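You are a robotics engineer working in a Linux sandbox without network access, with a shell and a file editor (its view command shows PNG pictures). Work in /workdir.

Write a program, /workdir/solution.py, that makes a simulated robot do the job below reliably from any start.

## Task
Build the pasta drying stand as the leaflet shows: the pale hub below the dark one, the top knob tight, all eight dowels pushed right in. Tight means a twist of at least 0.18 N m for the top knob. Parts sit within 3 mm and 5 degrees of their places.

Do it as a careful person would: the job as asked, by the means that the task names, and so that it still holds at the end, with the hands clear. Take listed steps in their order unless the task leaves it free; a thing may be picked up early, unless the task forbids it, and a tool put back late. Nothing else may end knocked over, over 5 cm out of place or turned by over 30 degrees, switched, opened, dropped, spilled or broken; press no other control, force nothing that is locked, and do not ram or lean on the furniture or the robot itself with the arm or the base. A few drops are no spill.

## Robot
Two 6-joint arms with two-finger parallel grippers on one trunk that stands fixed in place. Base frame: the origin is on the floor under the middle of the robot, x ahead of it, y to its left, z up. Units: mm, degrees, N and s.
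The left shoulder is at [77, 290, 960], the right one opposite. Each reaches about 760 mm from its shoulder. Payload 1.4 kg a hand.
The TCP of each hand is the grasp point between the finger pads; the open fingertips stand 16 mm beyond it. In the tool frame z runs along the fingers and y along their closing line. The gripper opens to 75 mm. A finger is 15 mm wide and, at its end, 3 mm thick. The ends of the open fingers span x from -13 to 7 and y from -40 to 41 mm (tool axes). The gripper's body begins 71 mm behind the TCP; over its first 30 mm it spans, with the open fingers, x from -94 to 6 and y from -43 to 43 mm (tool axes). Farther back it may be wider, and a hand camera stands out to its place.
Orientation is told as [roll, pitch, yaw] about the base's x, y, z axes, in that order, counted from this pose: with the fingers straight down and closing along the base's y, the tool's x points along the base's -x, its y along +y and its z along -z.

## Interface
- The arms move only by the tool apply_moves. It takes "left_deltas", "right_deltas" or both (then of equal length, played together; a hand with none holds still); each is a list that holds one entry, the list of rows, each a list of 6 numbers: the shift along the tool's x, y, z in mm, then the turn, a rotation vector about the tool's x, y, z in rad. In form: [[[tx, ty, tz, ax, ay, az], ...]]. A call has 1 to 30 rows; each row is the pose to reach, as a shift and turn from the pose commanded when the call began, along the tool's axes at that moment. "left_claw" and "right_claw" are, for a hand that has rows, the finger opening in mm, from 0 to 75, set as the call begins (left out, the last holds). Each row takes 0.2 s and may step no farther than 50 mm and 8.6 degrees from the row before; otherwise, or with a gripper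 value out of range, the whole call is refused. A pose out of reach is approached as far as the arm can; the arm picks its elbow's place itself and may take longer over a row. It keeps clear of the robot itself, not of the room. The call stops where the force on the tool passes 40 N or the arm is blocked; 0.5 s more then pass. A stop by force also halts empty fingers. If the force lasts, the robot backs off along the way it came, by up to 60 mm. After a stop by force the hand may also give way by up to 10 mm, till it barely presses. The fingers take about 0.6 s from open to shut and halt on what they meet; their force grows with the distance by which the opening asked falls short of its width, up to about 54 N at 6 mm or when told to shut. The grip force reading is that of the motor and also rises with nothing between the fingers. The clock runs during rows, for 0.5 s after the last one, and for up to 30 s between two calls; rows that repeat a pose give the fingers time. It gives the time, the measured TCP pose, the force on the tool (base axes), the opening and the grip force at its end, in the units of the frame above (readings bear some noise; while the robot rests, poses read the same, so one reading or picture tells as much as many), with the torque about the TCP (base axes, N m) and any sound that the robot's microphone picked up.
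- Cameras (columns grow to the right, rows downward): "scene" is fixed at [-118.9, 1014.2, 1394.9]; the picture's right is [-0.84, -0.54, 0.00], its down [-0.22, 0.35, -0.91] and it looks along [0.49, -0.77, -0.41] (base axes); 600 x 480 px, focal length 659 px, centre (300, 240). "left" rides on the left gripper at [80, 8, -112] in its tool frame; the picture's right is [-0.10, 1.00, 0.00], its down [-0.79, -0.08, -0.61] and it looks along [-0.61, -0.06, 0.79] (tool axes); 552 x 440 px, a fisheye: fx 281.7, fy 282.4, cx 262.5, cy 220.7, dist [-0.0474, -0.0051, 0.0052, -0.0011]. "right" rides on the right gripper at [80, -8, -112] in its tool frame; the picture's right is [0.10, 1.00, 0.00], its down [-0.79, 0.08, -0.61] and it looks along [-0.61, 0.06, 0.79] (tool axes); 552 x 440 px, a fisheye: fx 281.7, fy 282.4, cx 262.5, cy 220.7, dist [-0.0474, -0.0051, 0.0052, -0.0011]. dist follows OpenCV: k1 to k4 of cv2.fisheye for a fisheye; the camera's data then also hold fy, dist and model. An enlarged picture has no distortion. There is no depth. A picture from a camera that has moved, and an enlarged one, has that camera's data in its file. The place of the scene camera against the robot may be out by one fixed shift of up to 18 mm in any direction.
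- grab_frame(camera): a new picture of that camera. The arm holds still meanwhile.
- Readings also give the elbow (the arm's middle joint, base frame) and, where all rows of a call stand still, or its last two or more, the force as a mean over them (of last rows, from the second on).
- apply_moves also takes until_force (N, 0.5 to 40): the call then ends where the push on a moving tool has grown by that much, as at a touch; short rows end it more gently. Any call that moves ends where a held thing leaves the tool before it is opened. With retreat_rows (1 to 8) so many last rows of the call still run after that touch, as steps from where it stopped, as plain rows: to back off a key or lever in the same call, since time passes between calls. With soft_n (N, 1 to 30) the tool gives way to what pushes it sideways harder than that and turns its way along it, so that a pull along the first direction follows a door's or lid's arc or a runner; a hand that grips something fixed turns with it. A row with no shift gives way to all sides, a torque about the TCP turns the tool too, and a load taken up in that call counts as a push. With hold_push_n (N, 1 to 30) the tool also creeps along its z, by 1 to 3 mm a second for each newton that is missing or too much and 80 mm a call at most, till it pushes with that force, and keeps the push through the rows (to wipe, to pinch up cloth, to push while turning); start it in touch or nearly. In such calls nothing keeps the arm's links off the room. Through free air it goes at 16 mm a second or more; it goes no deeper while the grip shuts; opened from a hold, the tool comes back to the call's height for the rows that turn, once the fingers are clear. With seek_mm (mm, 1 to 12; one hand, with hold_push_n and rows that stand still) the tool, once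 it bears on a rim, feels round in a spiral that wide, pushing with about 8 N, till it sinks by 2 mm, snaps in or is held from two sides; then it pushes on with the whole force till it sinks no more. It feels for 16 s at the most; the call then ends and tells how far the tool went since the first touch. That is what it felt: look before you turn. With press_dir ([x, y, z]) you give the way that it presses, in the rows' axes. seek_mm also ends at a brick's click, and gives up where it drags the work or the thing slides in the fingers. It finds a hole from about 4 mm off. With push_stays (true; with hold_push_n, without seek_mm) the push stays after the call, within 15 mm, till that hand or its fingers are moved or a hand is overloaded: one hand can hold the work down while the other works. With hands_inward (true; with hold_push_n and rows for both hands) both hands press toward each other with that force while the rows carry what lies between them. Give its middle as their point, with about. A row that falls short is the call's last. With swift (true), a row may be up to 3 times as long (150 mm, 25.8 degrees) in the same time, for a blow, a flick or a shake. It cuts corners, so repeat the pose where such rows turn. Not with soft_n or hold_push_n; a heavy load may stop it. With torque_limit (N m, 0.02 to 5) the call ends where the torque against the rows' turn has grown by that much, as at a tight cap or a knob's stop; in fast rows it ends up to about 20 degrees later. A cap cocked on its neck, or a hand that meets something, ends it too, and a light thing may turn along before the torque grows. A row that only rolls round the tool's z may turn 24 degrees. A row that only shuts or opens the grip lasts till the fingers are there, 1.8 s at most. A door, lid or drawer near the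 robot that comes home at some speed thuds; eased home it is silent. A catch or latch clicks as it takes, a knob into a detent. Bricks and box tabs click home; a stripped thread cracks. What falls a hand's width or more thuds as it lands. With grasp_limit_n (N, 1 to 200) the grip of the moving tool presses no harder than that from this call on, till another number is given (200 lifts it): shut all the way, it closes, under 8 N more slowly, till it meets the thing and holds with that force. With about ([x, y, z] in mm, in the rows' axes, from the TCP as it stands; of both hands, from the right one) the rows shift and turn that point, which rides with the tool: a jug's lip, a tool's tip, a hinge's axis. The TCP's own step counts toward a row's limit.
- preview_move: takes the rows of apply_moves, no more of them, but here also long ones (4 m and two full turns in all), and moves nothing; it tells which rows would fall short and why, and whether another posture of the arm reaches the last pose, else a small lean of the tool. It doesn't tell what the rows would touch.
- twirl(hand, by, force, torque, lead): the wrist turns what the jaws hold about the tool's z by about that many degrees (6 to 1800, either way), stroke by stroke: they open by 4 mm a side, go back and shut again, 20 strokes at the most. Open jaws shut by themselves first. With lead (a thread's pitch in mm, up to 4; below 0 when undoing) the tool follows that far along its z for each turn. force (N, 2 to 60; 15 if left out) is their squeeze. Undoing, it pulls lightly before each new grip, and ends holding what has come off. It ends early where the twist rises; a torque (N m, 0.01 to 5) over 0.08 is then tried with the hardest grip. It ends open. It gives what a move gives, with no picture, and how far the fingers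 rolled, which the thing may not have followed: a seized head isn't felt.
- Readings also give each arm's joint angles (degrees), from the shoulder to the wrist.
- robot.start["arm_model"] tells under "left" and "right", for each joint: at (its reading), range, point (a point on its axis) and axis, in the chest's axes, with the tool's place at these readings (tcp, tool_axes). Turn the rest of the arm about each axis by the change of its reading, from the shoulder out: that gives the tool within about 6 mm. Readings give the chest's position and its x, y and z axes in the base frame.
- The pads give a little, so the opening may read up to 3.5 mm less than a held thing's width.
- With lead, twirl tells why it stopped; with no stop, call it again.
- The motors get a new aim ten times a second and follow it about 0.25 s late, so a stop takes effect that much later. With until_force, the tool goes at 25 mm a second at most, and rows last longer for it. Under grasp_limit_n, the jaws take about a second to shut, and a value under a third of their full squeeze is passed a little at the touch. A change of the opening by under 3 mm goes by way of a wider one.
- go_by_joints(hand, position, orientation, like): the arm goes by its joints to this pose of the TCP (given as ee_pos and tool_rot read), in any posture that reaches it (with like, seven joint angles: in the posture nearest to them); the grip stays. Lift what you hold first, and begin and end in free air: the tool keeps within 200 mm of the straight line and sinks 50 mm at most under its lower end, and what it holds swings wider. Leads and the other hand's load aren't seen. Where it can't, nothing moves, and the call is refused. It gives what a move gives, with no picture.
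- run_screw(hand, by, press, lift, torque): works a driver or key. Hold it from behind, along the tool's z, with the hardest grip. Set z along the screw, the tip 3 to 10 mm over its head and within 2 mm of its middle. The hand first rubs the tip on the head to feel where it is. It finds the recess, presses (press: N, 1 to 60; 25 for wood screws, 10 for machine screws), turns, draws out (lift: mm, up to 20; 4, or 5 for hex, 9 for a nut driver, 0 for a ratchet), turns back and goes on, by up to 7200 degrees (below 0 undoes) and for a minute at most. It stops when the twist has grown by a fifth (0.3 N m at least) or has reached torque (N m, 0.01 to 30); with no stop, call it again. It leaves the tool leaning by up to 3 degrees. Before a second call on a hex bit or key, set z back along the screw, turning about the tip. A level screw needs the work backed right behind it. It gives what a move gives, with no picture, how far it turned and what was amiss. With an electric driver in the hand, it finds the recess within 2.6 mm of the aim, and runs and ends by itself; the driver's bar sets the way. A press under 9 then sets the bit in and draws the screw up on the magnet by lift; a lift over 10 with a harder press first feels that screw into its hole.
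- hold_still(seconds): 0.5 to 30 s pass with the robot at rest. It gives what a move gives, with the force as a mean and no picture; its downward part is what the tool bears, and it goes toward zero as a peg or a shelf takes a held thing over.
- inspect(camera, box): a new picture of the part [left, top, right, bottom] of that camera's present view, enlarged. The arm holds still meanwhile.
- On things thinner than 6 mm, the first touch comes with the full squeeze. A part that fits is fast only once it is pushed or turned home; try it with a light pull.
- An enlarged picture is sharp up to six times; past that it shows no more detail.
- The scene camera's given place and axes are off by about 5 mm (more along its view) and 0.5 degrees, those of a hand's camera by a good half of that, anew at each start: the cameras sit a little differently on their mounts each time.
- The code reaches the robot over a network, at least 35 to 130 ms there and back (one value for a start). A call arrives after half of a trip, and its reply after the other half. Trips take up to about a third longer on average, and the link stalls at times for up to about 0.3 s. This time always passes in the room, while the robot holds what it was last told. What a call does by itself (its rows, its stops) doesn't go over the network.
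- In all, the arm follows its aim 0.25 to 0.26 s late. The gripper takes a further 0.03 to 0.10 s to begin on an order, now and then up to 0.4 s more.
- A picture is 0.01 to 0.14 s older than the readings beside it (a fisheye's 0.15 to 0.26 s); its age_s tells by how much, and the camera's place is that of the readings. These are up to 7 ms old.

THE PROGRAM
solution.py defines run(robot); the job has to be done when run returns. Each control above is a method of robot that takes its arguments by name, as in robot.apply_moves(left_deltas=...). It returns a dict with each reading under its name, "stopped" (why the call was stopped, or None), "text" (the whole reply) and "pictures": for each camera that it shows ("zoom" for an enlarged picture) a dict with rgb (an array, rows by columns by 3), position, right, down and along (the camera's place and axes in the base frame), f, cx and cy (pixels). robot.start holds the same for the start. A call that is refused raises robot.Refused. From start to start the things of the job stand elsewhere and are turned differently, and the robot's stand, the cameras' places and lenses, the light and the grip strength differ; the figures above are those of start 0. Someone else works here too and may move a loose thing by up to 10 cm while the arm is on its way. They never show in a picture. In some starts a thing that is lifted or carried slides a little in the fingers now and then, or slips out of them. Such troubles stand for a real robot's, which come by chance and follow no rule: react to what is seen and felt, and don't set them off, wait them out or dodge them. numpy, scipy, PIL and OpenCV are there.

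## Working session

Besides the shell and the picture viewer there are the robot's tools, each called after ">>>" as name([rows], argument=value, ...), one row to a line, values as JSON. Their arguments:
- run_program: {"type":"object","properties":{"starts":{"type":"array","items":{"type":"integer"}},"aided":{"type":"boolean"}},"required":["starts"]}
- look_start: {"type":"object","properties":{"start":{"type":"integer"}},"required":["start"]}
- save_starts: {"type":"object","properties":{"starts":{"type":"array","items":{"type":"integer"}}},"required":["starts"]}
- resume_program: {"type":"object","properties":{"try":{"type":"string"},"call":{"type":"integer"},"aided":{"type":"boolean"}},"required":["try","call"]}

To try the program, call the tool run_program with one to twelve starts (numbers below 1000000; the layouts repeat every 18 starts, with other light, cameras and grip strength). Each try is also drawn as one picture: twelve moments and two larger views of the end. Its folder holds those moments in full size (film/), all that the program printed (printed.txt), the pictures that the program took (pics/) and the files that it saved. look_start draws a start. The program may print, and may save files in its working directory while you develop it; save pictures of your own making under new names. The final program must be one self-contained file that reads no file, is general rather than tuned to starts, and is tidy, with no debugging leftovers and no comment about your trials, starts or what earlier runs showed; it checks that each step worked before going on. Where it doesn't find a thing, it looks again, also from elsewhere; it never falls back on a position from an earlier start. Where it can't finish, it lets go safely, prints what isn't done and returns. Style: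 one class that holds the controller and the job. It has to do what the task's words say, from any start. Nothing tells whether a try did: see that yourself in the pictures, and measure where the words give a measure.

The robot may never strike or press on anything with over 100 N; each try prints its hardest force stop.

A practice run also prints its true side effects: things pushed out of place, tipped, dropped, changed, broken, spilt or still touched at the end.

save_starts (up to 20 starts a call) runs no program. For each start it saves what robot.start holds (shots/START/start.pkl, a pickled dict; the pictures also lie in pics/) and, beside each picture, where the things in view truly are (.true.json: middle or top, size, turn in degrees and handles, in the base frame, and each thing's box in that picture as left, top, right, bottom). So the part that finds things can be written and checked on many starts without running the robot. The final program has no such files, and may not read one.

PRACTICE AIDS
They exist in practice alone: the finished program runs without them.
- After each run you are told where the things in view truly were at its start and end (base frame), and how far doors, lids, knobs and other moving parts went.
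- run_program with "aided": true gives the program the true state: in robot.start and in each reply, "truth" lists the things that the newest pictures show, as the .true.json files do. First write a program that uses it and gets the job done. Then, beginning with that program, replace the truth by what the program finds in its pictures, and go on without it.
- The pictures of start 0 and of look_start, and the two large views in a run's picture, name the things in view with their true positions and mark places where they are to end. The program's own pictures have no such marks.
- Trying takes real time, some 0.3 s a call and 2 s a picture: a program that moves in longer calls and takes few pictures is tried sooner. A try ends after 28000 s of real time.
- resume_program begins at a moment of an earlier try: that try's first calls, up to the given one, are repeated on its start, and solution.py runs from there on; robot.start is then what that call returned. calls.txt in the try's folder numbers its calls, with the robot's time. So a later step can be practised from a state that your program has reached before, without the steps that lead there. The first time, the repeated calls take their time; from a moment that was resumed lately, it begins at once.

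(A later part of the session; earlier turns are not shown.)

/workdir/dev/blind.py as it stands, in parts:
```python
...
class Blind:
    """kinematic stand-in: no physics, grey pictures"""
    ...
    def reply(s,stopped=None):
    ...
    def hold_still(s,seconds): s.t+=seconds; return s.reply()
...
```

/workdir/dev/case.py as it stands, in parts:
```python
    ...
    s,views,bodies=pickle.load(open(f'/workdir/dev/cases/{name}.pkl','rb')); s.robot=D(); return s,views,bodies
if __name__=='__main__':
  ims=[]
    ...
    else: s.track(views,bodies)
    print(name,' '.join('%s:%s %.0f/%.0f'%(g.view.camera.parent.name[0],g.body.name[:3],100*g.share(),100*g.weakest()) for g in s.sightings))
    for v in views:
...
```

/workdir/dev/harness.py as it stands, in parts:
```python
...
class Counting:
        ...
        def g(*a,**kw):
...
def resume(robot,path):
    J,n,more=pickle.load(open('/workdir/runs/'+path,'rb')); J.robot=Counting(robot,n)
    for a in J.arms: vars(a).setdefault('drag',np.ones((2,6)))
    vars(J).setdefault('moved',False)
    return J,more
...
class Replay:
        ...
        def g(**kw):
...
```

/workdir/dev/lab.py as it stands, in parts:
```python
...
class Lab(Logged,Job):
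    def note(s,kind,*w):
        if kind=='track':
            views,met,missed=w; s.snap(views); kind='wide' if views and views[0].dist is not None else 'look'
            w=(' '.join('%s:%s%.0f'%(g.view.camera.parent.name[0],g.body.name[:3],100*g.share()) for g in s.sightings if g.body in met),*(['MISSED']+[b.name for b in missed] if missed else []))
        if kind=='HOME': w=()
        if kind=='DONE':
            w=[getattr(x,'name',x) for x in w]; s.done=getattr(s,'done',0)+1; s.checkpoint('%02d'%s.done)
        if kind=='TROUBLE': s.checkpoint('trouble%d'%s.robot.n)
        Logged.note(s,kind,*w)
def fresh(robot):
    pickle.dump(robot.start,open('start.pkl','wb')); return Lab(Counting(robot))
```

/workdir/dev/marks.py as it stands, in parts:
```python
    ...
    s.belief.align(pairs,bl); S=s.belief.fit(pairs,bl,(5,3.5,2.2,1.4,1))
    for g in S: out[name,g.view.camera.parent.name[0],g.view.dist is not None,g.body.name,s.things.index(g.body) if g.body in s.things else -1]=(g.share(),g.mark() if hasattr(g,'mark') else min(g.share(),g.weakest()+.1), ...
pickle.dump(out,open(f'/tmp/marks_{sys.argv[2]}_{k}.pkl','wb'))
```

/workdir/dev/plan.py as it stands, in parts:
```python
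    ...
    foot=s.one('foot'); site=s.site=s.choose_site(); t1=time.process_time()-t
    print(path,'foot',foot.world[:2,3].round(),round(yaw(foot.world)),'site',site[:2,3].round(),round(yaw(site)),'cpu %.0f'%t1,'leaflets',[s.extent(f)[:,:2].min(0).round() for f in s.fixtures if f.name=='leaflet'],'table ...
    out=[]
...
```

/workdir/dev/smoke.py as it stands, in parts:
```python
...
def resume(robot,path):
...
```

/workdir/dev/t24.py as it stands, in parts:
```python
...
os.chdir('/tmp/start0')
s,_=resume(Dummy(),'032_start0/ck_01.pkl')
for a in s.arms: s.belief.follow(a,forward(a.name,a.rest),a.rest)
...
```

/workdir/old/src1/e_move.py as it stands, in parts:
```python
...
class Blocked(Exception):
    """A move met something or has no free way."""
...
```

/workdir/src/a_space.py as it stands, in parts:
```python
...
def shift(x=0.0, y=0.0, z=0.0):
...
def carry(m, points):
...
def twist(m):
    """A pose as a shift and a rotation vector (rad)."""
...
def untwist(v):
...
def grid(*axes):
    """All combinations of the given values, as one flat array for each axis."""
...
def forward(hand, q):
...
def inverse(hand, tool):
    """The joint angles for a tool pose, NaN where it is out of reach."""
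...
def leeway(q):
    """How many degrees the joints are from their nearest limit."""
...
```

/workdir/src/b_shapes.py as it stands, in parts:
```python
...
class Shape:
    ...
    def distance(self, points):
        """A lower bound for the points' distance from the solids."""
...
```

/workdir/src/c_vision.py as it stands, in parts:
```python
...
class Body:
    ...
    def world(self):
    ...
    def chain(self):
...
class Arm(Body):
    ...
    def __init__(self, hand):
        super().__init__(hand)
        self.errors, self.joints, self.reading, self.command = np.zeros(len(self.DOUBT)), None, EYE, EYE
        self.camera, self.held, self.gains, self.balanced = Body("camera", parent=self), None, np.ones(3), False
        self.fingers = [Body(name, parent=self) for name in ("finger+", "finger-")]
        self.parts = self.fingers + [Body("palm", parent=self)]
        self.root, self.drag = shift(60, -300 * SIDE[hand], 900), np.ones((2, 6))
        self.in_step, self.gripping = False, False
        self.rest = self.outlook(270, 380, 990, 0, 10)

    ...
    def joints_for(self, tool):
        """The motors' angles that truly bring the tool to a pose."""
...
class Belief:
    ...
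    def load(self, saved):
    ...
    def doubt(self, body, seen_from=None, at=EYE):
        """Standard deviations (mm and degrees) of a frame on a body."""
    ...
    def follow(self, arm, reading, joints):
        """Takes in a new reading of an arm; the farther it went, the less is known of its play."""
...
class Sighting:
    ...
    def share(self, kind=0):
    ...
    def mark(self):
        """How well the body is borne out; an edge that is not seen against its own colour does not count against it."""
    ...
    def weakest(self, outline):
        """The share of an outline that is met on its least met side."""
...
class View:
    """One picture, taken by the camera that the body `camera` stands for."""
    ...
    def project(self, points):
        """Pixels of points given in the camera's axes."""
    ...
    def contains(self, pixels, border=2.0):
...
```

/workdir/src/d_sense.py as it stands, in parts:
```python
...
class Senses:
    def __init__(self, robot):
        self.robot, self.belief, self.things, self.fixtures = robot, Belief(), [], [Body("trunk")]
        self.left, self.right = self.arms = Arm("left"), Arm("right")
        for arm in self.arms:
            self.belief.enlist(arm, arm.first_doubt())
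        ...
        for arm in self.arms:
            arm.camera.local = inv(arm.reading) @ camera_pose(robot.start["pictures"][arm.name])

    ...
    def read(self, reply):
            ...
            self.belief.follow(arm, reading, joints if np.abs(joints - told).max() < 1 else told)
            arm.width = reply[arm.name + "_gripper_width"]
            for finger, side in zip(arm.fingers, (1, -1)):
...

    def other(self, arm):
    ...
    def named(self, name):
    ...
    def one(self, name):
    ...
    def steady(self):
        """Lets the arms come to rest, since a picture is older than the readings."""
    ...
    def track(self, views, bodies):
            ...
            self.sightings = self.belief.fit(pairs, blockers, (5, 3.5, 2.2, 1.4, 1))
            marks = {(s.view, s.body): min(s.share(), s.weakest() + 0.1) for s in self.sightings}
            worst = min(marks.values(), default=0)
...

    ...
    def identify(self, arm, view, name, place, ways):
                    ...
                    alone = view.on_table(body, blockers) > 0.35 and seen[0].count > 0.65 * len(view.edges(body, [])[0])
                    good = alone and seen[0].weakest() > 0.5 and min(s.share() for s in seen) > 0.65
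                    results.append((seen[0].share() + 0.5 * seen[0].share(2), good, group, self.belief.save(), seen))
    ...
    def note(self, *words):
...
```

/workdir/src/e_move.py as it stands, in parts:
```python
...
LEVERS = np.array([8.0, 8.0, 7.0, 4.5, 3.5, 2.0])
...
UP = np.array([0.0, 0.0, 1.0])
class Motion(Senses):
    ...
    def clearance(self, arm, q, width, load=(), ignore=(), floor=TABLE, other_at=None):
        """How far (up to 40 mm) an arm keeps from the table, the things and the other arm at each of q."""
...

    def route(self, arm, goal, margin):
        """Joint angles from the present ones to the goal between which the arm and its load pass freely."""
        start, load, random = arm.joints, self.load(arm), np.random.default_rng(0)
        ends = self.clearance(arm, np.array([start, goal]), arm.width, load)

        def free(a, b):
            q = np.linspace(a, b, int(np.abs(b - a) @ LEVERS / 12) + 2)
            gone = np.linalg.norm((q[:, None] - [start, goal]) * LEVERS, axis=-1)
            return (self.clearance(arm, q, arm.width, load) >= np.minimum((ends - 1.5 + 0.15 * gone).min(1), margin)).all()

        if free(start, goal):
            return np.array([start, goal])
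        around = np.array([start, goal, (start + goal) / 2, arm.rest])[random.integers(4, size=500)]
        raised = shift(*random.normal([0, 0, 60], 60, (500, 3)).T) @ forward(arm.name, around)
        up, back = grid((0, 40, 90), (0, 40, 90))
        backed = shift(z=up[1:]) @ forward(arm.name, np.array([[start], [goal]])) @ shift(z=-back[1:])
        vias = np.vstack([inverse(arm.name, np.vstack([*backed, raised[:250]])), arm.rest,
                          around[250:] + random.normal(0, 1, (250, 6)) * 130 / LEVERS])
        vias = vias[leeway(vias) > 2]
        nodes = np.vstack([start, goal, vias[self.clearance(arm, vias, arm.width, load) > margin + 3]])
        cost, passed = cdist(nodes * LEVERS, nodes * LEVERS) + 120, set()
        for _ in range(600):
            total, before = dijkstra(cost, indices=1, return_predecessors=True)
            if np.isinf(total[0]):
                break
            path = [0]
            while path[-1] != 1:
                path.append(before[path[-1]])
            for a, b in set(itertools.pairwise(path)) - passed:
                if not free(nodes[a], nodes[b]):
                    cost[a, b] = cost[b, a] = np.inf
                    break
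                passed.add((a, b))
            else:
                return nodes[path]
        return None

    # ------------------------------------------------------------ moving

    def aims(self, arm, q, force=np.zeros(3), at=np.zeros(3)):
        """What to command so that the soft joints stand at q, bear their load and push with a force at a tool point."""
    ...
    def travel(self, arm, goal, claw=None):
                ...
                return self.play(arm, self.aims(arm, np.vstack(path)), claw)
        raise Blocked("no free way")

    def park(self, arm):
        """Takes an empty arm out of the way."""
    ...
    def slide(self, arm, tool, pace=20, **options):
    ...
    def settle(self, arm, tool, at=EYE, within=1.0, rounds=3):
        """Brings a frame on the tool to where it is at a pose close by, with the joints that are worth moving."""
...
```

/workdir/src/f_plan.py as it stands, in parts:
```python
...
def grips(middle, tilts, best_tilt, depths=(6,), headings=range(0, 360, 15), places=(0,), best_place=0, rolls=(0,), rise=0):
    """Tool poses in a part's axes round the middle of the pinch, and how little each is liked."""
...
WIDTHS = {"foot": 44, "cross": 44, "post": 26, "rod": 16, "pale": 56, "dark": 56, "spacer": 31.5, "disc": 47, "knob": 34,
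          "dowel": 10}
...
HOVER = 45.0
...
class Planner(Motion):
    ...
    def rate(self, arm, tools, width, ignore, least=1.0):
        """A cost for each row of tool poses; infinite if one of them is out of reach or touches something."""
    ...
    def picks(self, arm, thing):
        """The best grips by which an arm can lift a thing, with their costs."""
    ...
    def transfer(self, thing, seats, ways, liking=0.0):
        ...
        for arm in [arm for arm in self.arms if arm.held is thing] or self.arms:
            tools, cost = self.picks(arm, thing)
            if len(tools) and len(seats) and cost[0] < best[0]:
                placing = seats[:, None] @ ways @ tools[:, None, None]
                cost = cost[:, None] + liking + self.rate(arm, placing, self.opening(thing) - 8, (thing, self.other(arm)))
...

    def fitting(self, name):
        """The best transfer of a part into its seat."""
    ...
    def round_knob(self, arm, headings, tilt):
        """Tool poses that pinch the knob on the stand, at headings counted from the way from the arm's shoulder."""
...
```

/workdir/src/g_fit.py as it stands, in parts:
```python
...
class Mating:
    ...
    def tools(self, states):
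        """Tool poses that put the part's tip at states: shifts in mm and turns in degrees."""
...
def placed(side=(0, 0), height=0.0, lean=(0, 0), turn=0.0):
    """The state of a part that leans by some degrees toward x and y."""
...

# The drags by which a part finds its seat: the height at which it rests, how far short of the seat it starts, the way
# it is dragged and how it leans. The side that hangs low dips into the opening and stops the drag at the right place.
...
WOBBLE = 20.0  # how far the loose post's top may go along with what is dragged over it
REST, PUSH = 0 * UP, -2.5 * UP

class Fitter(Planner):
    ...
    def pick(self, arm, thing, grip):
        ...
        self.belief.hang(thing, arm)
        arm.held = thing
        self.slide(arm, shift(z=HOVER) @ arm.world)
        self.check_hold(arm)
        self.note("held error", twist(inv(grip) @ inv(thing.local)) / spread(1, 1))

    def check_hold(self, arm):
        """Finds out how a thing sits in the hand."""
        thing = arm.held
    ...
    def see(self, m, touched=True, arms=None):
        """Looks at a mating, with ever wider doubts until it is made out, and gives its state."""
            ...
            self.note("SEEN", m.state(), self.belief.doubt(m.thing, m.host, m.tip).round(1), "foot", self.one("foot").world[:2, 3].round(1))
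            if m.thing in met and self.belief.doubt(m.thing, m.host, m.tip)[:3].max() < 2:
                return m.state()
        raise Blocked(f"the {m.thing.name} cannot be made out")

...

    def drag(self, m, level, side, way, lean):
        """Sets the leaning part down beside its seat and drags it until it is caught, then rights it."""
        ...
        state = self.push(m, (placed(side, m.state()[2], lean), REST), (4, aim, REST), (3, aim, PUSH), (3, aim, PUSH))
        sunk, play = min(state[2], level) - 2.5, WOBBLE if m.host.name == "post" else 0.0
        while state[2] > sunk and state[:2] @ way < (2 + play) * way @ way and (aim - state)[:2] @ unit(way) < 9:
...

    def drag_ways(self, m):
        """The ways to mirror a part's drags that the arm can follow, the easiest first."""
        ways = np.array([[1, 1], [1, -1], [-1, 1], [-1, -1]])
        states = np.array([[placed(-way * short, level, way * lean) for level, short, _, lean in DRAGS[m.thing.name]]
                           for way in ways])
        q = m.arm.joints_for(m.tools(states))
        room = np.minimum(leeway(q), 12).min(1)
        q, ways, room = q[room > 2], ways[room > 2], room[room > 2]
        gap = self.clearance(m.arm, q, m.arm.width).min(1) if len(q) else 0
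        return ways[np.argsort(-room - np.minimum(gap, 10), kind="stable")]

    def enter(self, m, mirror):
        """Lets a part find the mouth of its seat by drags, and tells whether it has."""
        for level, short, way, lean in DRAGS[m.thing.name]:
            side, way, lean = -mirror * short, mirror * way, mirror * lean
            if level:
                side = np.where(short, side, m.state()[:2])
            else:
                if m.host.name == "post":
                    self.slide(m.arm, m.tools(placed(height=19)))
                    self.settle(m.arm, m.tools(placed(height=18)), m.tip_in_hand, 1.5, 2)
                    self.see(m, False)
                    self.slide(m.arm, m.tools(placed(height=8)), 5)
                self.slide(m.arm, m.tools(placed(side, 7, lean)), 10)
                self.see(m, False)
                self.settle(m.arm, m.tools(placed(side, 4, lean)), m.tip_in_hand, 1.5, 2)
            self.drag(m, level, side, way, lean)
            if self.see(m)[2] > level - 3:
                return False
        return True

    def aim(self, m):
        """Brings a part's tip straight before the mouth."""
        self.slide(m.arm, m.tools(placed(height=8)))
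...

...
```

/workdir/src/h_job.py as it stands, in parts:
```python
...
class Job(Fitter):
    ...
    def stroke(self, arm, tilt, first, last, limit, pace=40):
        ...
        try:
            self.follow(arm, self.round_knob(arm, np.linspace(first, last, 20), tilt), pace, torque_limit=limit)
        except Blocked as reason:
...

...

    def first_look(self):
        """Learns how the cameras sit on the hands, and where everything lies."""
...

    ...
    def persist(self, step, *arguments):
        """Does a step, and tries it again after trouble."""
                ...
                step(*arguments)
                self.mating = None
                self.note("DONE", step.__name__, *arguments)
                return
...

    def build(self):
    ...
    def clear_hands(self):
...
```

```bash
cd /workdir; python3 - <<'E'
import re
def sub(path,a,b,n=1):
    s=open(path).read(); assert s.count(a)>=1,(path,a); open(path,'w').write(s.replace(a,b))
sub('src/d_sense.py','min(s.share(), s.weakest() + 0.1) for s in self.sightings','s.mark() for s in self.sightings')
sub('src/d_sense.py','0.42','0.44')
sub('src/d_sense.py','seen[0].weakest() > 0.5','seen[0].weakest(seen[0].kind == 0) > 0.5')
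sub('dev/case.py','g.weakest()','g.mark()')
sub('src/g_fit.py','''            if m.thing in met and self.belief.doubt(m.thing, m.host, m.tip)[:3].max() < 2:
''','''            both = m.thing in met and any(m.host in body.chain() for body in met - {m.thing})
            if both and self.belief.doubt(m.thing, m.host, m.tip)[:3].max() < 2:
''')
sub('src/g_fit.py','''        arm.held = thing
        self.slide(arm, shift(z=HOVER) @ arm.world)
''','''        arm.held = thing
        if thing.name in BARS:  # the pads turn a bar square to themselves
            width = thing.local[:3, 1] * np.sign(thing.local[1, 1])
            thing.local = untwist(np.r_[0, 0, 0, np.cross(width, [0, 1, 0])]) @ thing.local
            thing.local[1, 3] = 0.0
        self.slide(arm, shift(z=HOVER) @ arm.world)
''')
s=open('src/g_fit.py').read()
a=s.index('# The drags by which'); b=s.index('REST, PUSH =')
s=s[:a]+'''# The drag by which a part finds its seat: how far short of it the part starts, the way it is dragged, how it leans and
# how far the host may go along. The side that hangs low dips into the opening and stops the drag at the right place.
DRAGS = {
    "cross": ((6, 0), (1, 0), (3, 0), 2),
    "post": ((3.5, 3.5), (1, 1), (5.5, 5.5), 0),
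    "rod": ((1.6, 1.6), (0.7, 0.7), (8, 8), 0),
    **dict.fromkeys(("pale", "spacer", "dark", "disc"), ((2.8, 2.8), (1, 1), (-5.5, -5.5), 20)),
}
'''+s[b:]
s=s.replace('def drag(self, m, level, side, way, lean):','def drag(self, m, level, side, way, lean, play):')
s=s.replace('''sunk, play = min(state[2], level) - 2.5, WOBBLE if m.host.name == "post" else 0.0''','''sunk = min(state[2], level) - 2.5''')
a=s.index('    def drag_ways'); b=s.index('    def aim(self')
s=s[:a]+'''    def drag_ways(self, m):
        """The ways to mirror a part's drag that the arm can follow, the easiest first."""
        ways, (short, _, lean, _) = np.array([[1, 1], [-1, 1], [1, -1], [-1, -1]]), DRAGS[m.thing.name]
        q = m.arm.joints_for(m.tools(np.array([placed(-way * short, 0, way * lean) for way in ways])))
        room = np.minimum(leeway(q), 12)
        q, ways, room = q[room > 2], ways[room > 2], room[room > 2]
        gap = self.clearance(m.arm, q, m.arm.width) if len(q) else 0
        return ways[np.argsort(-room - np.minimum(gap, 10), kind="stable")]

    def enter(self, m, mirror):
        """Lets a part find the mouth of its seat by dragging, and tells whether it has."""
        short, way, lean, play = DRAGS[m.thing.name]
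        side, way, lean = -mirror * short, mirror * way, mirror * lean
        if m.host.name == "post":
            self.slide(m.arm, m.tools(placed(height=19)))
            self.settle(m.arm, m.tools(placed(height=18)), m.tip_in_hand, 1.5, 2)
            self.see(m, False)
            self.slide(m.arm, m.tools(placed(height=8)), 5)
        self.slide(m.arm, m.tools(placed(side, 7, lean)), 10)
        self.see(m, False)
        self.settle(m.arm, m.tools(placed(side, 4, lean)), m.tip_in_hand, 1.5, 2)
        self.drag(m, 0, side, way, lean, play)
        state = self.see(m)
        for _ in range(4 * (m.thing.name == "cross")):  # half way down, one of the two notches has yet to take its bar
            if -18 < state[2] < -3:
                axis = np.eye(2)[np.abs(state[:2]).argmax()]
                off = state[:2] @ axis
                way = -np.sign(off) * axis
                self.drag(m, -15, -way * max(abs(off), 2.5), way, way * [3, -3], abs(off) + 3)
                state = self.see(m)
        return state[2] < (-18 if m.thing.name == "cross" else -3)

'''+s[b:]
open('src/g_fit.py','w').write(s)
E
cat > dev/oracle.py <<'E'
"""offline flow test: no physics, vision believed. usage: oracle.py RUN (uses RUN/ck_01.pkl)"""
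from blind import *
import lab
from lab import *
class Oracle(Lab):
    def checkpoint(s,*a,**k): pass
    def snap(s,*a): pass
    def wide_view(s,arm): s.steady(); s.robot.hold_still(seconds=0); return View(s.start_pic,arm.camera)
    def close_view(s,arm,points,margin=12):
        s.steady(); seen=carry(inv(arm.camera.world),points); px=arm.lens.project(seen)
        if not (arm.lens.contains(px)&(seen[:,2]>10)).any(): s.note('OUT OF SIGHT',arm.name); return None
        return s.wide_view(arm)
    def track(s,views,bodies):
        s.belief.cov=s.belief.cov*0+np.eye(len(s.belief.cov))*1e-7
        class G:
            kind=np.zeros(1)
            def __init__(g,b): g.body=b
        s.sightings=[G(b) for b in bodies]; return set(bodies),set()
    def discover(s,*a): pass
    def grip(s,arm,width,force=200):
        Lab.grip(s,arm,width,force)
        if width==0:
            t=min(s.things,key=lambda t:t.shape.distance(carry(inv(t.world),arm.world[:3,3]))+99*(t.name=='block'))
            s.robot.r.r[arm.name+'_gripper_width']=arm.width=WIDTHS[t.name]; s.read(s.robot.r.reply())
    def aims(s,arm,q,force=np.zeros(3),at=np.zeros(3)):
        held,arm.held=arm.held,None; r=Lab.aims(s,arm,q,force*0,at); arm.held=held; return r
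    def push(s,m,start,*stages,shake=.9):
        r=Lab.push(s,m,start,*stages,shake=shake); return r
    def drag(s,m,level,*a):
        Lab.drag(s,m,level,*a); s.slide(m.arm,m.tools(placed(height=level-(15 if m.thing.name=='cross' else 6))))
    def land(s,m,search):
        Lab.land(s,m,search); s.slide(m.arm,m.tools(placed(height=-6))); return m.state()
import e_move; e_move.FRICTION=e_move.FRICTION*1e-3
def make(path):
    k=int(path.split('start')[1].split('/')[0]); d=f'/tmp/oracle/start{k}'; os.makedirs(d,exist_ok=True); os.chdir(d); os.system('rm -f *')
    R=Blind(k%18); s,_=resume(R,path); s.__class__=Oracle; s.start_pic=R.start['pictures']['left']
    for a in s.arms: R.T[a.name]=forward(a.name,a.command); R.r[a.name+'_gripper_width']=a.width
    def hook(R,o):
        if 'torque_limit' in o and not s.tight and (inv(s.one('disc').world)@s.one('knob').world)[2,3]<5.2: return 'torque'
    R.hook=hook
    return s
if __name__=='__main__':
  for path in sys.argv[1:]:
    s=make(path+'/ck_01.pkl'); t=time.process_time(); s.first_look=lambda:0; s.first_look.__name__='first_look'
    try: s.build(); s.clear_hands(); res='ok'
    except GiveUp as e: res='GIVE UP %s'%e
    print(path,res,'calls',s.robot.n,'t %.0f'%s.reply['t'],'cpu %.0f'%(time.process_time()-t),flush=True)
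    os.system("grep 'plan \|aside\|TROUBLE\|SIGHT' log.txt | cut -d' ' -f3- | sed 's/\\(\\.[0-9]\\)[0-9]*/\\1/' | tr '\\n' '|' | cut -c1-600; echo")
E
ls runs/*/ck_01.pkl; timeout 550 python3 dev/oracle.py 033_start9
```

```text
runs/032_start0/ck_01.pkl
runs/032_start1/ck_01.pkl
runs/032_start14/ck_01.pkl
runs/032_start5/ck_01.pkl
runs/033_start0/ck_01.pkl
runs/033_start15/ck_01.pkl
runs/033_start7/ck_01.pkl
runs/033_start9/ck_01.pkl
Trouble: no free way
Trouble: no free way
Trouble: no free way
033_start9 GIVE UP no free way calls 263 t 218 cpu 48
put aside disc|plan cross right 1.9|plan post right 1.2|plan rod right 1.3|plan pale left 1.4|TROUBLE no free way|plan pale left 1.4|TROUBLE no free way|plan pale left 1.4|TROUBLE no free way|
/workdir/dev/oracle.py:48: SyntaxWarning: invalid escape sequence '\|'
  os.system("grep 'plan \|aside\|TROUBLE\|SIGHT' log.txt | cut -d' ' -f3- | sed 's/\\(\\.[0-9]\\)[0-9]*/\\1/' | tr '\\n' '|' | cut -c1-600; echo")
```

```bash
cd /workdir; sed -i 's/os.system("grep/os.system(r"grep/; s/\\\\(/\\(/; s/\\\\\./\\./; s/\\\\)/\\)/; s/\\\\1/\\1/; s/\\\\n/\\n/' dev/oracle.py; tail -2 dev/oracle.py; tail -22 /tmp/oracle/start9/log.txt | cut -c1-170
```

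```text
    print(path,res,'calls',s.robot.n,'t %.0f'%s.reply['t'],'cpu %.0f'%(time.process_time()-t),flush=True)
    os.system(r"grep 'plan \|aside\|TROUBLE\|SIGHT' log.txt | cut -d' ' -f3- | sed 's/\(\.[0-9]\)[0-9]*/\1/' | tr '\n' '|' | cut -c1-600; echo")
243 199.0 felt [-2.6  2.6 -3.5  0.  -0.   0. ]
244 202.0 play r 12  F [ 0.  1. -0.] w 16 at [417.7  75.1 890.3] 
244 202.0 felt [-2.6  2.6 -3.5  0.  -0.   0. ]
245 203.0 play r 2  F [ 0.  1. -0.] w 16 at [421.2  76.  887.8] 
249 203.5 SEEN [-0.  0. -6.  0.  0.  0.] [0.1 0.2 0.2 0.  0.  0. ] foot [370. -15.]
250 205.5 play r 7  F [ 0.  1. -0.] w 16 at [421.2  76.  872.1] 
250 205.5 felt [ -0.    0.  -21.7   0.   -0.    0. ]
251 207.9 play r 9  F [ 0.  1. -0.] w 16 at [421.2  76.  869.1] 
251 207.9 felt [ -0.    0.  -24.7   0.   -0.    0. ]
255 208.4 SEEN [ -0.    0.  -24.7   0.   -0.    0. ] [0.1 0.2 0.2 0.  0.  0. ] foot [370. -15.]
256 209.4 play r 2  F [ 0.  1. -0.] w 16 at [421.2  76.  869.1] 
257 210.4 play r 2 {'right_claw': 32.0} F [ 0.  1. -0.] w 32.0 at [421.2  76.  869.1] 
258 212.0 play r 5  F [ 0.  1. -0.] w 32.0 at [401.5  76.1 923.9] 
262 212.5 SEEN [  0.    0.  -24.7   0.    0.    0. ] [0. 0. 0. 0. 0. 0.] foot [370. -15.]
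262 212.5 DONE fit rod
262 212.5 plan pale left 1.4105754821746963
263 218.3 play r 26  F [ 0.  1. -0.] w 32.0 at [ 269.4 -374.5  987.4] 
263 218.3 TROUBLE no free way
263 218.3 plan pale left 1.4105754821746963
263 218.3 TROUBLE no free way
263 218.3 plan pale left 1.4105754821746963
263 218.3 TROUBLE no free way
```

```bash
cd /workdir; cat > dev/t26.py <<'E'
from oracle import *
s=make('033_start9/ck_01.pkl'); 
s.persist(s.lay_foot)
for n in ('cross','post','rod'): s.persist(s.fit,n)
pickle.dump(s,open('/tmp/s9.pkl','wb'))
c,arm,g,j=s.fitting('pale'); th=s.one('pale')
s.park(s.right)
goal=arm.joints_for(shift(z=HOVER)@th.world@g)
print(arm.name,arm.joints,goal,th.world[:3,3],arm.world[:3,3],s.clearance(arm,np.array([arm.joints,goal]),arm.width))
for t in s.things+s.fixtures+[s.right]:
    print(t.name,s.clearance(arm,np.array([arm.joints,goal]),arm.width,ignore=[o for o in s.things+s.fixtures+[s.right] if o is not t]),t.world[:3,3].round())
E
python3 dev/t26.py
```

```text
Traceback (most recent call last):
  File "/workdir/dev/t26.py", line 5, in <module>
    pickle.dump(s,open('/tmp/s9.pkl','wb'))
    ~~~~~~~~~~~^^^^^^^^^^^^^^^^^^^^^^^^^^^^
AttributeError: Can't get local object 'Oracle.track.<locals>.G'
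```

```bash
cd /workdir; sed -i 's/^pickle.dump(s,/s.sightings=[]; pickle.dump(s,/' dev/t26.py; python3 dev/t26.py
```

```text
left [  2.26  30.33 109.29  36.47  30.08 -85.49] [ 67.71  62.29  53.22  37.85  69.97 -32.8 ] [ 239.17 -253.85  754.02] [422.69 163.57 850.03] [40.   16.18]
spacer [40. 40.] [493.  46. 760.]
disc [40. 40.] [ 414. -432.  745.]
cross [40. 40.] [370. -15. 755.]
dowel [40. 40.] [249. 343. 757.]
dowel [40. 40.] [444. 424. 757.]
dowel [40. 40.] [405. 408. 757.]
dowel [40. 40.] [288. 359. 757.]
dowel [40. 40.] [327. 375. 757.]
dowel [40. 40.] [366. 391. 757.]
knob [40. 40.] [ 242. -332.  740.]
dark [40. 40.] [ 366. -305.  754.]
block [40. 40.] [ 531. -313.  755.]
rod [40. 40.] [422.  76. 815.]
foot [40. 40.] [370. -15. 755.]
pale [40.   20.99] [ 239. -254.  754.]
dowel [40. 40.] [483. 440. 757.]
post [40. 40.] [370. -15. 770.]
dowel [40. 40.] [522. 456. 757.]
trunk [40.   16.18] [0. 0. 0.]
rails [40. 40.] [249. 343. 757.]
rails [40. 40.] [444. 424. 757.]
rails [40. 40.] [405. 408. 757.]
rails [40. 40.] [288. 359. 757.]
rails [40. 40.] [327. 375. 757.]
rails [40. 40.] [366. 391. 757.]
rails [40. 40.] [483. 440. 757.]
rails [40. 40.] [522. 456. 757.]
leaflet [40. 40.] [0. 0. 0.]
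right [40. 39.] [ 269. -374.  987.]
```

```bash
cd /workdir; cat > dev/ed.py <<'E'
def sub(path,a,b):
    path='/workdir/src/'+path if '/' not in path else path
    s=open(path).read(); assert s.count(a)==1,(path,a,s.count(a)); open(path,'w').write(s.replace(a,b))
def cut(path,a,b,new):
    path='/workdir/src/'+path if '/' not in path else path
    s=open(path).read(); i=s.index(a); j=s.index(b,i) if b else len(s); open(path,'w').write(s[:i]+new+s[j:])
E
PYTHONPATH=dev python3 - <<'E'
from ed import *
sub('c_vision.py','self.in_step, self.gripping = False, False','self.in_step, self.gripping, self.dead_ends = False, False, 0')
sub('e_move.py','np.random.default_rng(0)','np.random.default_rng(self.setbacks)')
sub('e_move.py','''        raise Blocked("no free way")''','''        arm.dead_ends += 1
        raise Blocked("no free way")''')
sub('f_plan.py','''            tools, cost = self.picks(arm, thing)
            if len(tools) and len(seats)''','''            tools, cost = self.picks(arm, thing)
            cost = cost + 3 * arm.dead_ends + max(SIDE[arm.name] * thing.world[1, 3] - 100, 0) / 80
            if len(tools) and len(seats)''')
sub('h_job.py','''                self.mating = None
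                self.note("DONE"''','''                self.mating, self.left.dead_ends, self.right.dead_ends = None, 0, 0
                self.note("DONE"''')
sub('/workdir/dev/harness.py',"vars(a).setdefault('drag',np.ones((2,6)))","vars(a).setdefault('dead_ends',0)")
E
(timeout 560 python3 dev/oracle.py 033_start9 033_start0 > /tmp/o1.txt 2>&1 &  timeout 560 python3 dev/oracle.py 033_start7 032_start1 > /tmp/o2.txt 2>&1; wait); cat /tmp/o1.txt /tmp/o2.txt
```

```text
Trouble: no free way
Trouble: the foot cannot be held
Trouble: the foot cannot be held
Trouble: the foot cannot be held
033_start9 GIVE UP the foot cannot be held calls 546 t 533 cpu 36
put aside disc|plan cross left 1.9|plan post right 1.2|plan rod right 1.3|plan pale left 3.3|TROUBLE no free way|plan pale left 6.3|plan spacer right 1.8|plan dark right 1.1|plan disc right 2.4|plan knob right 1.6|TROUBLE the foot cannot be held|TROUBLE the foot cannot be held|TROUBLE the foot cannot be held|

Trouble: no free way
Trouble: no free way
Trouble: no free way
Trouble: no free way
Trouble: no free way
Trouble: no free way
Trouble: no free way
Trouble: no free way
033_start0 ok calls 1121 t 1270 cpu 169
plan cross left 7.8|put aside cross|plan post right 2.6|OUT OF SIGHT right|plan rod right 2.7|plan pale right 1.3|plan spacer right 1.7|plan dark right 1.3|plan disc right 2.7|plan knob right 1.0|TROUBLE no free way|TROUBLE no free way|TROUBLE no free way|TROUBLE no free way|TROUBLE no free way|TROUBLE no free way|TROUBLE no free way|TROUBLE no free way|

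Trouble: no free way
Trouble: no free way
Trouble: no free way
Trouble: no free way
Trouble: no free way
Trouble: no free way
Trouble: no free way
033_start7 ok calls 1076 t 1214 cpu 174
plan cross left 3.5|plan post right 1.2|plan rod right 1.0|plan pale right 1.3|plan spacer right 1.9|plan dark right 1.2|plan disc right 2.7|plan knob right 1.1|TROUBLE no free way|TROUBLE no free way|TROUBLE no free way|TROUBLE no free way|TROUBLE no free way|TROUBLE no free way|TROUBLE no free way|

Trouble: no free way
Trouble: no free way
Trouble: no free way
Trouble: no free way
Trouble: no free way
Trouble: no dowel can be reached
Trouble: no dowel can be reached
Trouble: no dowel can be reached
032_start1 GIVE UP no dowel can be reached calls 1249 t 1357 cpu 85
put aside post|plan cross left 1.3|plan post right 1.4|plan rod right 0.6|TROUBLE no free way|plan rod right 3.6|plan pale right 1.3|plan spacer right 1.5|plan dark right 1.0|plan disc right 2.4|plan knob right 0.9|TROUBLE no free way|TROUBLE no free way|TROUBLE no free way|TROUBLE no free way|TROUBLE no dowel can be reached|TROUBLE no dowel can be reached|TROUBLE no dowel can be reached|
```

```bash
cd /workdir; PYTHONPATH=dev python3 - <<'E'
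from ed import *
sub('/workdir/dev/lab.py',"        if kind=='TROUBLE': s.checkpoint('trouble%d'%s.robot.n)\n","""        if kind=='TROUBLE':
            s.checkpoint('trouble%d'%s.robot.n); w=(*w,'<',*[f.name for f in traceback.extract_tb(w[0].__traceback__)[1:]])
""")
sub('/workdir/dev/lab.py',"def fresh(","""    def nearest(s,arm,q):
        al=s.things+s.fixtures+[s.other(arm)]
        c=[(round(float(s.clearance(arm,q,arm.width,s.load(arm),ignore=[o for o in al if o is not t])),1),t.name) for t in al]
        return min(c)
    def travel(s,arm,goal,claw=None):
        try: return Job.travel(s,arm,goal,claw)
        except Blocked as e:
            if 'free way' in str(e): s.note('WHY',arm.name,arm.joints.round(),s.nearest(arm,arm.joints),goal.round(),np.isfinite(goal).all() and s.nearest(arm,goal))
            raise
def fresh(""")
sub('/workdir/dev/oracle.py',"    def checkpoint(s,*a,**k): pass\n","    def checkpoint(s,name,**k): s.sightings=[]; pickle.dump((s,s.robot.n,{}),open(f'ck_{name}.pkl','wb'))\n")
sub('/workdir/dev/oracle.py',"k=int(path.split('start')[1].split('/')[0]); d=f'/tmp/oracle/start{k}'; os.makedirs(d,exist_ok=True); os.chdir(d); os.system('rm -f *')","k=int(path.split('start')[1].split('/')[0]); d=f'/tmp/oracle/start{k}' if 'tmp' not in path else '/tmp/start%d'%k; os.makedirs(d,exist_ok=True); os.chdir(d); os.system('rm -f *')")
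sub('/workdir/dev/harness.py',"open('/workdir/runs/'+path,'rb'))","open(os.path.join('/workdir/runs',path),'rb'))")
cut('/workdir/dev/oracle.py',"if __name__",None,'''if __name__=='__main__':
  import builtins; say=print; h_job=sys.modules['h_job']; h_job.print=lambda *a:0
  for path in sys.argv[1:]:
    s=make(path+'/ck_01.pkl'); t=time.process_time(); s.first_look=lambda:0; s.first_look.__name__='first_look'
    try: s.build(); s.clear_hands(); res='ok'
    except GiveUp as e: res='GIVE UP %s'%e
    say('==',path,res,'calls',s.robot.n,'t %.0f'%s.reply['t'],'cpu %.0f'%(time.process_time()-t),flush=True)
    os.system(r"grep 'plan \\|aside\\|SIGHT' log.txt | cut -d' ' -f3- | sed 's/\\(\\.[0-9]\\)[0-9]*/\\1/; s/plan //' | tr '\\n' '|' | cut -c1-600; grep 'TROUBLE\\|WHY' log.txt | sed 's/  */ /g; s/\\([0-9]\\)\\. /\\1 /g' | cut -d' ' -f1,3- | head -${N:-6}")
''')
E
cat > dev/orc.sh <<'E'
#!/bin/bash
cd /workdir; printf '%s\n' "$@" | xargs -P2 -I{} sh -c 'timeout 1500 python3 dev/oracle.py {} > /tmp/o_{}.txt 2>&1'; for r in "$@"; do cat /tmp/o_$r.txt; done
E
chmod +x dev/orc.sh; dev/orc.sh 033_start9 032_start1
```

```text
Traceback (most recent call last):
  File "/workdir/dev/oracle.py", line 46, in <module>
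    try: s.build(); s.clear_hands(); res='ok'
         ~~~~~~~^^
  File "/workdir/src/h_job.py", line 287, in build
    self.persist(self.first_look)
    ~~~~~~~~~~~~^^^^^^^^^^^^^^^^^
  File "/workdir/src/h_job.py", line 278, in persist
    self.note("DONE", step.__name__, *arguments)
    ~~~~~~~~~^^^^^^^^^^^^^^^^^^^^^^^^^^^^^^^^^^^
  File "/workdir/dev/lab.py", line 10, in note
    w=[getattr(x,'name',x) for x in w]; s.done=getattr(s,'done',0)+1; s.checkpoint('%02d'%s.done)
                                                                      ~~~~~~~~~~~~^^^^^^^^^^^^^^^
  File "/workdir/dev/oracle.py", line 6, in checkpoint
    def checkpoint(s,name,**k): s.sightings=[]; pickle.dump((s,s.robot.n,{}),open(f'ck_{name}.pkl','wb'))
                                                ~~~~~~~~~~~^^^^^^^^^^^^^^^^^^^^^^^^^^^^^^^^^^^^^^^^^^^^^^
_pickle.PicklingError: Can't pickle <function <lambda> at 0x7f909751a480>: attribute lookup <lambda> on __main__ failed
Traceback (most recent call last):
  File "/workdir/dev/oracle.py", line 46, in <module>
    try: s.build(); s.clear_hands(); res='ok'
         ~~~~~~~^^
  File "/workdir/src/h_job.py", line 287, in build
    self.persist(self.first_look)
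    ~~~~~~~~~~~~^^^^^^^^^^^^^^^^^
  File "/workdir/src/h_job.py", line 278, in persist
    self.note("DONE", step.__name__, *arguments)
    ~~~~~~~~~^^^^^^^^^^^^^^^^^^^^^^^^^^^^^^^^^^^
  File "/workdir/dev/lab.py", line 10, in note
    w=[getattr(x,'name',x) for x in w]; s.done=getattr(s,'done',0)+1; s.checkpoint('%02d'%s.done)
                                                                      ~~~~~~~~~~~~^^^^^^^^^^^^^^^
  File "/workdir/dev/oracle.py", line 6, in checkpoint
    def checkpoint(s,name,**k): s.sightings=[]; pickle.dump((s,s.robot.n,{}),open(f'ck_{name}.pkl','wb'))
                                                ~~~~~~~~~~~^^^^^^^^^^^^^^^^^^^^^^^^^^^^^^^^^^^^^^^^^^^^^^
_pickle.PicklingError: Can't pickle <function <lambda> at 0x7f3282676480>: attribute lookup <lambda> on __main__ failed
```

```bash
cd /workdir; PYTHONPATH=dev python3 - <<'E'
from ed import *
sub('/workdir/dev/oracle.py',"; s.first_look=lambda:0; s.first_look.__name__='first_look'","")
sub('/workdir/dev/oracle.py',"    def snap(s,*a): pass\n","    def snap(s,*a): pass\n    def first_look(s): pass\n")
E
N=14 dev/orc.sh 033_start9 032_start1
```

```text
== 033_start9 GIVE UP the foot cannot be held calls 546 t 533 cpu 34
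put aside disc|cross left 1.9|post right 1.2|rod right 1.3|pale left 3.3|pale left 6.3|spacer right 1.8|dark right 1.1|disc right 2.4|knob right 1.6|
263 WHY left [ 2 30 109 36 30 -85.] (40.0, 'block') [ 68 62 53 38 70 -33.] (16.2, 'trunk')
263 TROUBLE no free way < fit pick travel travel
534 TROUBLE the foot cannot be held < tighten hold_foot
540 TROUBLE the foot cannot be held < tighten hold_foot
546 TROUBLE the foot cannot be held < tighten hold_foot
== 032_start1 GIVE UP no dowel can be reached calls 1249 t 1357 cpu 87
put aside post|cross left 1.3|post right 1.4|rod right 0.6|rod right 3.6|pale right 1.3|spacer right 1.5|dark right 1.0|disc right 2.4|knob right 0.9|
277 WHY right [ 58 12 158 -63 131 7.] (16.3, 'post') [ 3 50 47 66 90 -3.] (13.5, 'rod')
277 TROUBLE no free way < fit pick travel travel
719 WHY right [ 37 5 84 50 82 -15.] (8.7, 'knob') [-20 -10 110 70 87 -19.] (40.0, 'block')
719 TROUBLE no free way < add_dowel take_dowel pick park travel travel
824 WHY right [ 38 7 82 53 84 -13.] (9.0, 'knob') [-20 -10 110 70 87 -19.] (40.0, 'block')
824 TROUBLE no free way < add_dowel take_dowel pick park travel travel
885 WHY right [ 38 7 82 53 84 -13.] (9.0, 'knob') [-20 -10 110 70 87 -19.] (40.0, 'block')
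885 TROUBLE no free way < add_dowel take_dowel pick park travel travel
1032 WHY right [ 38 7 82 53 84 -13.] (9.4, 'knob') [-20 -10 110 70 87 -19.] (40.0, 'block')
1032 TROUBLE no free way < add_dowel take_dowel pick park travel travel
1145 TROUBLE no dowel can be reached < add_dowel take_dowel
1197 TROUBLE no dowel can be reached < add_dowel take_dowel
1249 TROUBLE no dowel can be reached < add_dowel take_dowel
```

```bash
cd /workdir; cat > dev/t27.py <<'E'
from oracle import *
s=make('/tmp/oracle/start9/ck_trouble534.pkl')
arm=s.left
bars,(tools,_)=[s.one('foot'),s.one('cross')],BAR_GRIPS
tools=tools[np.abs(tools[:,2,1])<0.01]
print(s.one('foot').world[:3,3],twist(s.one('foot').world)[5]*57.3,s.right.world[:3,3],s.left.world[:3,3],[t.name for t in s.things if t.parent is None])
for bar in bars:
  for t in tools:
    T=bar.world@t@shift(z=np.array([0,-20,-45])); q=arm.joints_for(T)
    if leeway(q).min()>2.5:
        al=s.things+s.fixtures+[s.right]
        c=min((round(float(s.clearance(arm,q,68,ignore=[o for o in al if o is not x],floor=TABLE-8).min()),1),x.name) for x in al if x not in bars)
        if c[0]>-5: print(bar.name,t[:3,3].round(),t[:3,2].round(2),leeway(q).min().round(),c,carry(T,FINGERTIPS*[1,36,1])[...,2].min())
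s=make('/tmp/oracle/start1/ck_trouble1145.pkl'); print([(d.world[:3,3].round(),d.parent and d.parent.name) for d in s.named('dowel')])
E
python3 dev/t27.py 2>&1 | tail -40
```

```text
[370. -15. 755.] 60.004419683565054 [ 365.98  -14.75 1071.25] [ 280.6    28.12 1178.01] ['dowel', 'dowel', 'dowel', 'dowel', 'dowel', 'dowel', 'block', 'foot', 'dowel', 'dowel']
foot [119.   0.   6.] [-0.26  0.   -0.97] 31.0 (0.3, 'rod') 744.5983587755127
foot [122.  -0.   4.] [-0.77  0.   -0.64] 3.0 (1.3, 'rod') 744.0266518574866
cross [-64.   0.   5.] [ 0.5   0.   -0.87] 36.0 (-2.9, 'pale') 743.2737205583712
cross [-39.   0.   5.] [ 0.64  0.   -0.77] 30.0 (0.8, 'post') 743.4596704236974
cross [-51.   0.   5.] [ 0.64  0.   -0.77] 27.0 (-3.3, 'trunk') 743.4596704236974
cross [-40.   0.   4.] [ 0.77  0.   -0.64] 19.0 (-2.2, 'trunk') 744.0266518574866
[(array([311.,   7., 944.]), 'pale'), (array([437.,  29., 944.]), 'pale'), (array([ 401., -134., 1012.]), 'dark'), (array([ 474.,  -29., 1012.]), 'dark'), (array([459., -97., 944.]), 'pale'), (array([ 369.,   44., 1012.]), 'dark'), (array([ 333., -119.,  944.]), 'pale')]
```

```bash
cd /workdir; cat > dev/t27.py <<'E'
from oracle import *
s=make('/tmp/oracle/start9/ck_trouble534.pkl')
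arm=s.left; foot=s.one('foot'); post=s.one('post')
bars=[foot,s.one('cross')]
tools=BAR_GRIPS[0]; tools=tools[np.abs(tools[:,2,1])<0.01]
t2,_=grips(shift(z=1),(-15,0,10,20,30,40,50),0,(5,),LENGTHWISE,[a*p for a in (1,-1) for p in range(40,125,12)])
t3=np.vstack([grips(shift(z=z),(75,82,90),0,(5,),range(0,360,90))[0] for z in (70,90,110,130)])
for x,y in ((370,-15),(330,-60),(430,-90),(400,30),(300,0),(450,-30)):
  out=[]
  for yaw in range(0,360,20):
    foot.local=shift(x,y,755)@rot('z',yaw)
    q=s.right.joints_for(s.round_knob(s.right,0,38)); s.belief.follow(s.right,forward('right',q),q); s.right.width=52
    c=[s.rate(arm,np.vstack([b.world@t for b in B])[:,None]@shift(z=np.array([0,-20,-45])),w,B,6).min() for t,B,w in ((tools,bars,68),(t2,bars,68),(t3,[post],50))]
    out.append(c)
  print(x,y); print(np.array(out).T.round(1))
E
python3 dev/t27.py 2>&1 | tail -40
```

```text
370 -15
[[0.4 0.5 0.5 inf inf inf inf 0.6 0.5 0.4 0.5 0.5 0.5 0.5 0.5 0.5 0.6 0.5]
 [0.4 0.5 0.5 inf 0.8 inf inf 0.6 0.5 0.4 0.5 0.5 0.5 0.5 0.5 0.5 0.6 0.5]
 [0.7 0.7 1.1 0.9 0.9 inf inf inf 1.1 0.7 0.7 1.1 0.9 0.9 0.6 0.9 1.1 0.7]]
330 -60
[[0.4 0.5 0.9 inf inf inf 1.1 0.5 0.5 0.4 0.5 0.7 0.5 0.4 0.5 0.5 0.5 0.5]
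 [0.4 0.5 inf 1.1 0.7 0.9 1.  0.5 0.5 0.4 0.5 0.7 0.5 0.4 0.5 0.5 0.5 0.5]
 [0.6 0.8 1.  inf inf inf inf inf 1.  0.6 0.8 1.  1.1 0.7 0.7 1.  1.3 1. ]]
430 -90
[[0.4 0.4 0.4 0.5 0.5 0.5 1.7 inf 0.5 0.4 0.4 0.4 0.5 0.5 0.4 0.4 0.4 0.5]
 [0.4 0.4 0.4 0.5 0.5 0.5 0.8 0.9 0.5 0.4 0.4 0.4 0.5 0.5 0.4 0.4 0.4 0.5]
 [0.6 0.5 0.5 0.5 0.5 0.9 inf inf 1.  0.6 0.5 0.5 0.5 0.5 0.5 0.5 0.5 0.5]]
400 30
[[0.5 0.5 0.5 0.5 inf 1.1 0.6 0.8 0.5 0.5 0.5 0.5 0.5 0.5 0.4 0.5 0.6 0.5]
 [0.4 0.5 0.5 0.6 inf 1.1 0.5 0.7 0.5 0.4 0.5 0.5 0.5 0.5 0.4 0.5 0.5 0.5]
 [0.6 0.7 1.2 1.3 0.7 0.8 1.7 inf inf 0.8 0.7 1.2 1.3 0.7 0.6 0.9 1.4 1. ]]
300 0
[[0.5 0.6 inf inf inf inf 0.7 0.5 0.5 0.5 0.6 0.5 0.5 0.5 0.5 0.7 0.5 0.5]
 [0.5 0.6 inf inf inf inf 0.6 0.5 0.5 0.5 0.6 0.5 0.5 0.5 0.5 0.6 0.5 0.5]
 [0.8 inf inf inf inf inf inf inf 1.1 0.8 inf inf inf 0.9 1.4 inf inf 1.1]]
450 -30
[[0.5 0.4 0.5 0.5 0.5 0.5 0.5 inf 0.5 0.5 0.4 0.5 0.5 0.5 0.4 0.5 0.5 0.5]
 [0.5 0.4 0.4 0.4 0.5 0.5 0.5 1.1 0.5 0.5 0.4 0.4 0.4 0.5 0.4 0.4 0.4 0.4]
 [0.6 0.5 0.6 0.6 0.5 0.8 1.6 inf 1.1 0.7 0.5 0.6 0.6 0.5 0.6 0.6 0.6 0.6]]
```

```bash
cd /workdir; PYTHONPATH=dev python3 - <<'E'
from ed import *
sub('e_move.py','''            gone = np.linalg.norm((q[:, None] - [start, goal]) * LEVERS, axis=-1)
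''','''            gone = np.maximum(np.linalg.norm((q[:, None] - [start, goal]) * LEVERS, axis=-1) - 1000 / margin, 0)
''')
E
cat > dev/t28.py <<'E'
from oracle import *
for path,goal in (('/tmp/oracle/start1/ck_trouble277.pkl',[3,50,47,66,90,-3.]),('/tmp/oracle/start1/ck_trouble719.pkl',[-20,-10,110,70,87,-19.]),('/tmp/oracle/start9/ck_trouble263.pkl',[68,62,53,38,70,-33.])):
  s=make(path); arm=s.left if 'start9' in path else s.right
  for m in (22,11):
    out=[]
    for s.setbacks in range(5):
        t=time.process_time(); r=s.route(arm,np.array(goal),m); out.append((None if r is None else len(r),round(time.process_time()-t,1)))
    print(path[-22:],m,out)
E
python3 dev/t28.py
```

```text
art1/ck_trouble277.pkl 22 [(4, 2.4), (None, 2.7), (None, 3.1), (None, 2.7), (None, 2.9)]
art1/ck_trouble277.pkl 11 [(None, 5.8), (4, 3.4), (4, 3.8), (None, 6.0), (None, 6.5)]
art1/ck_trouble719.pkl 22 [(3, 0.4), (3, 0.2), (3, 0.5), (3, 0.3), (3, 0.5)]
art1/ck_trouble719.pkl 11 [(3, 0.2), (3, 0.2), (3, 0.2), (3, 0.3), (3, 0.2)]
art9/ck_trouble263.pkl 22 [(None, 5.4), (None, 5.5), (4, 4.5), (3, 2.6), (None, 4.4)]
art9/ck_trouble263.pkl 11 [(None, 5.7), (3, 0.5), (None, 5.4), (3, 0.6), (3, 5.1)]
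```

```bash
cd /workdir; cp src/e_move.py /tmp/e_move_prm.py; PYTHONPATH=dev python3 - <<'E'
from ed import *
cut('e_move.py','    def route(self','    # ------------------------------------------------------------ moving','''    def route(self, arm, goal, margin):
        """Joint angles from the present ones to the goal between which the arm and its load pass freely, or None."""
        ends, load, random = np.array([arm.joints, goal]), self.load(arm), np.random.default_rng(self.setbacks)
        at_ends = self.clearance(arm, ends, arm.width, load)

        def free(a, b):
            q = np.linspace(a, b, int(np.abs(b - a) @ LEVERS / 12) + 2)
            gone = np.maximum(np.linalg.norm((q[:, None] - ends) * LEVERS, axis=-1) - 1000 / margin, 0)
            needed = np.minimum((at_ends - 1.5 + 0.15 * gone).min(1), margin)
            return all((self.clearance(arm, q[i::4], arm.width, load) >= needed[i::4]).all() for i in range(min(len(q), 4)))

        if free(*ends):
            return ends
        around = np.vstack([ends, ends.mean(0), arm.rest])[random.integers(4, size=500)]
        raised = shift(*random.normal([0, 0, 60], 60, (250, 3)).T) @ forward(arm.name, around[:250])
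        up, back = grid((0, 40, 90), (0, 40, 90))
        backed = shift(z=up[1:]) @ forward(arm.name, ends[:, None]) @ shift(z=-back[1:])
        vias = np.vstack([inverse(arm.name, np.vstack([*backed, raised])), arm.rest,
                          around[250:] + random.normal(0, 1, (250, 6)) * 130 / LEVERS])
        vias = vias[leeway(vias) > 2]
        nodes = np.vstack([ends, vias[self.clearance(arm, vias, arm.width, load) > margin + 3]])
        length, passed = cdist(nodes * LEVERS, nodes * LEVERS), set()
        cost = length + 120
        for _ in range(500):
            total, before = dijkstra(cost, indices=1, return_predecessors=True)
            if np.isinf(total[0]):
                break
            path = [0]
            while path[-1] != 1:
                path.append(before[path[-1]])
            for a, b in set(itertools.pairwise(path)) - passed:
                if not free(nodes[a], nodes[b]):
                    alike = np.exp(-np.square(length[[a, b]] / (0.4 * length[a, b])))  # ways like it may be blocked too
                    cost += (np.outer(*alike) + np.outer(*alike[::-1])) * 0.2 * length
                    cost[a, b] = cost[b, a] = np.inf
                    break
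                passed.add((a, b))
            else:
                return nodes[path]
        return None

''')
E
sed -i 's/None if r is None else len(r)/None if r is None else (len(r),int(np.linalg.norm(np.diff(r,axis=0)*LEVERS,axis=1).sum()))/' dev/t28.py; python3 dev/t28.py
```

```text
art1/ck_trouble277.pkl 22 [(None, 2.5), (None, 2.4), (None, 2.6), (None, 2.2), (None, 2.2)]
art1/ck_trouble277.pkl 11 [((5, 1468), 1.0), ((4, 1429), 0.3), ((5, 1372), 0.7), ((5, 1404), 0.8), ((4, 1439), 0.5)]
art1/ck_trouble719.pkl 22 [((3, 676), 0.6), ((3, 639), 0.2), ((3, 677), 0.4), ((3, 641), 0.2), ((3, 689), 0.3)]
art1/ck_trouble719.pkl 11 [((3, 676), 0.5), ((3, 639), 0.2), ((3, 677), 0.4), ((3, 641), 0.3), ((3, 611), 0.2)]
art9/ck_trouble263.pkl 22 [((4, 997), 0.4), ((5, 1140), 0.7), ((4, 1051), 0.4), ((4, 1134), 0.5), ((4, 1170), 0.5)]
art9/ck_trouble263.pkl 11 [((3, 842), 0.1), ((3, 847), 0.2), ((3, 969), 0.3), ((3, 1079), 0.3), ((4, 1108), 0.8)]
```

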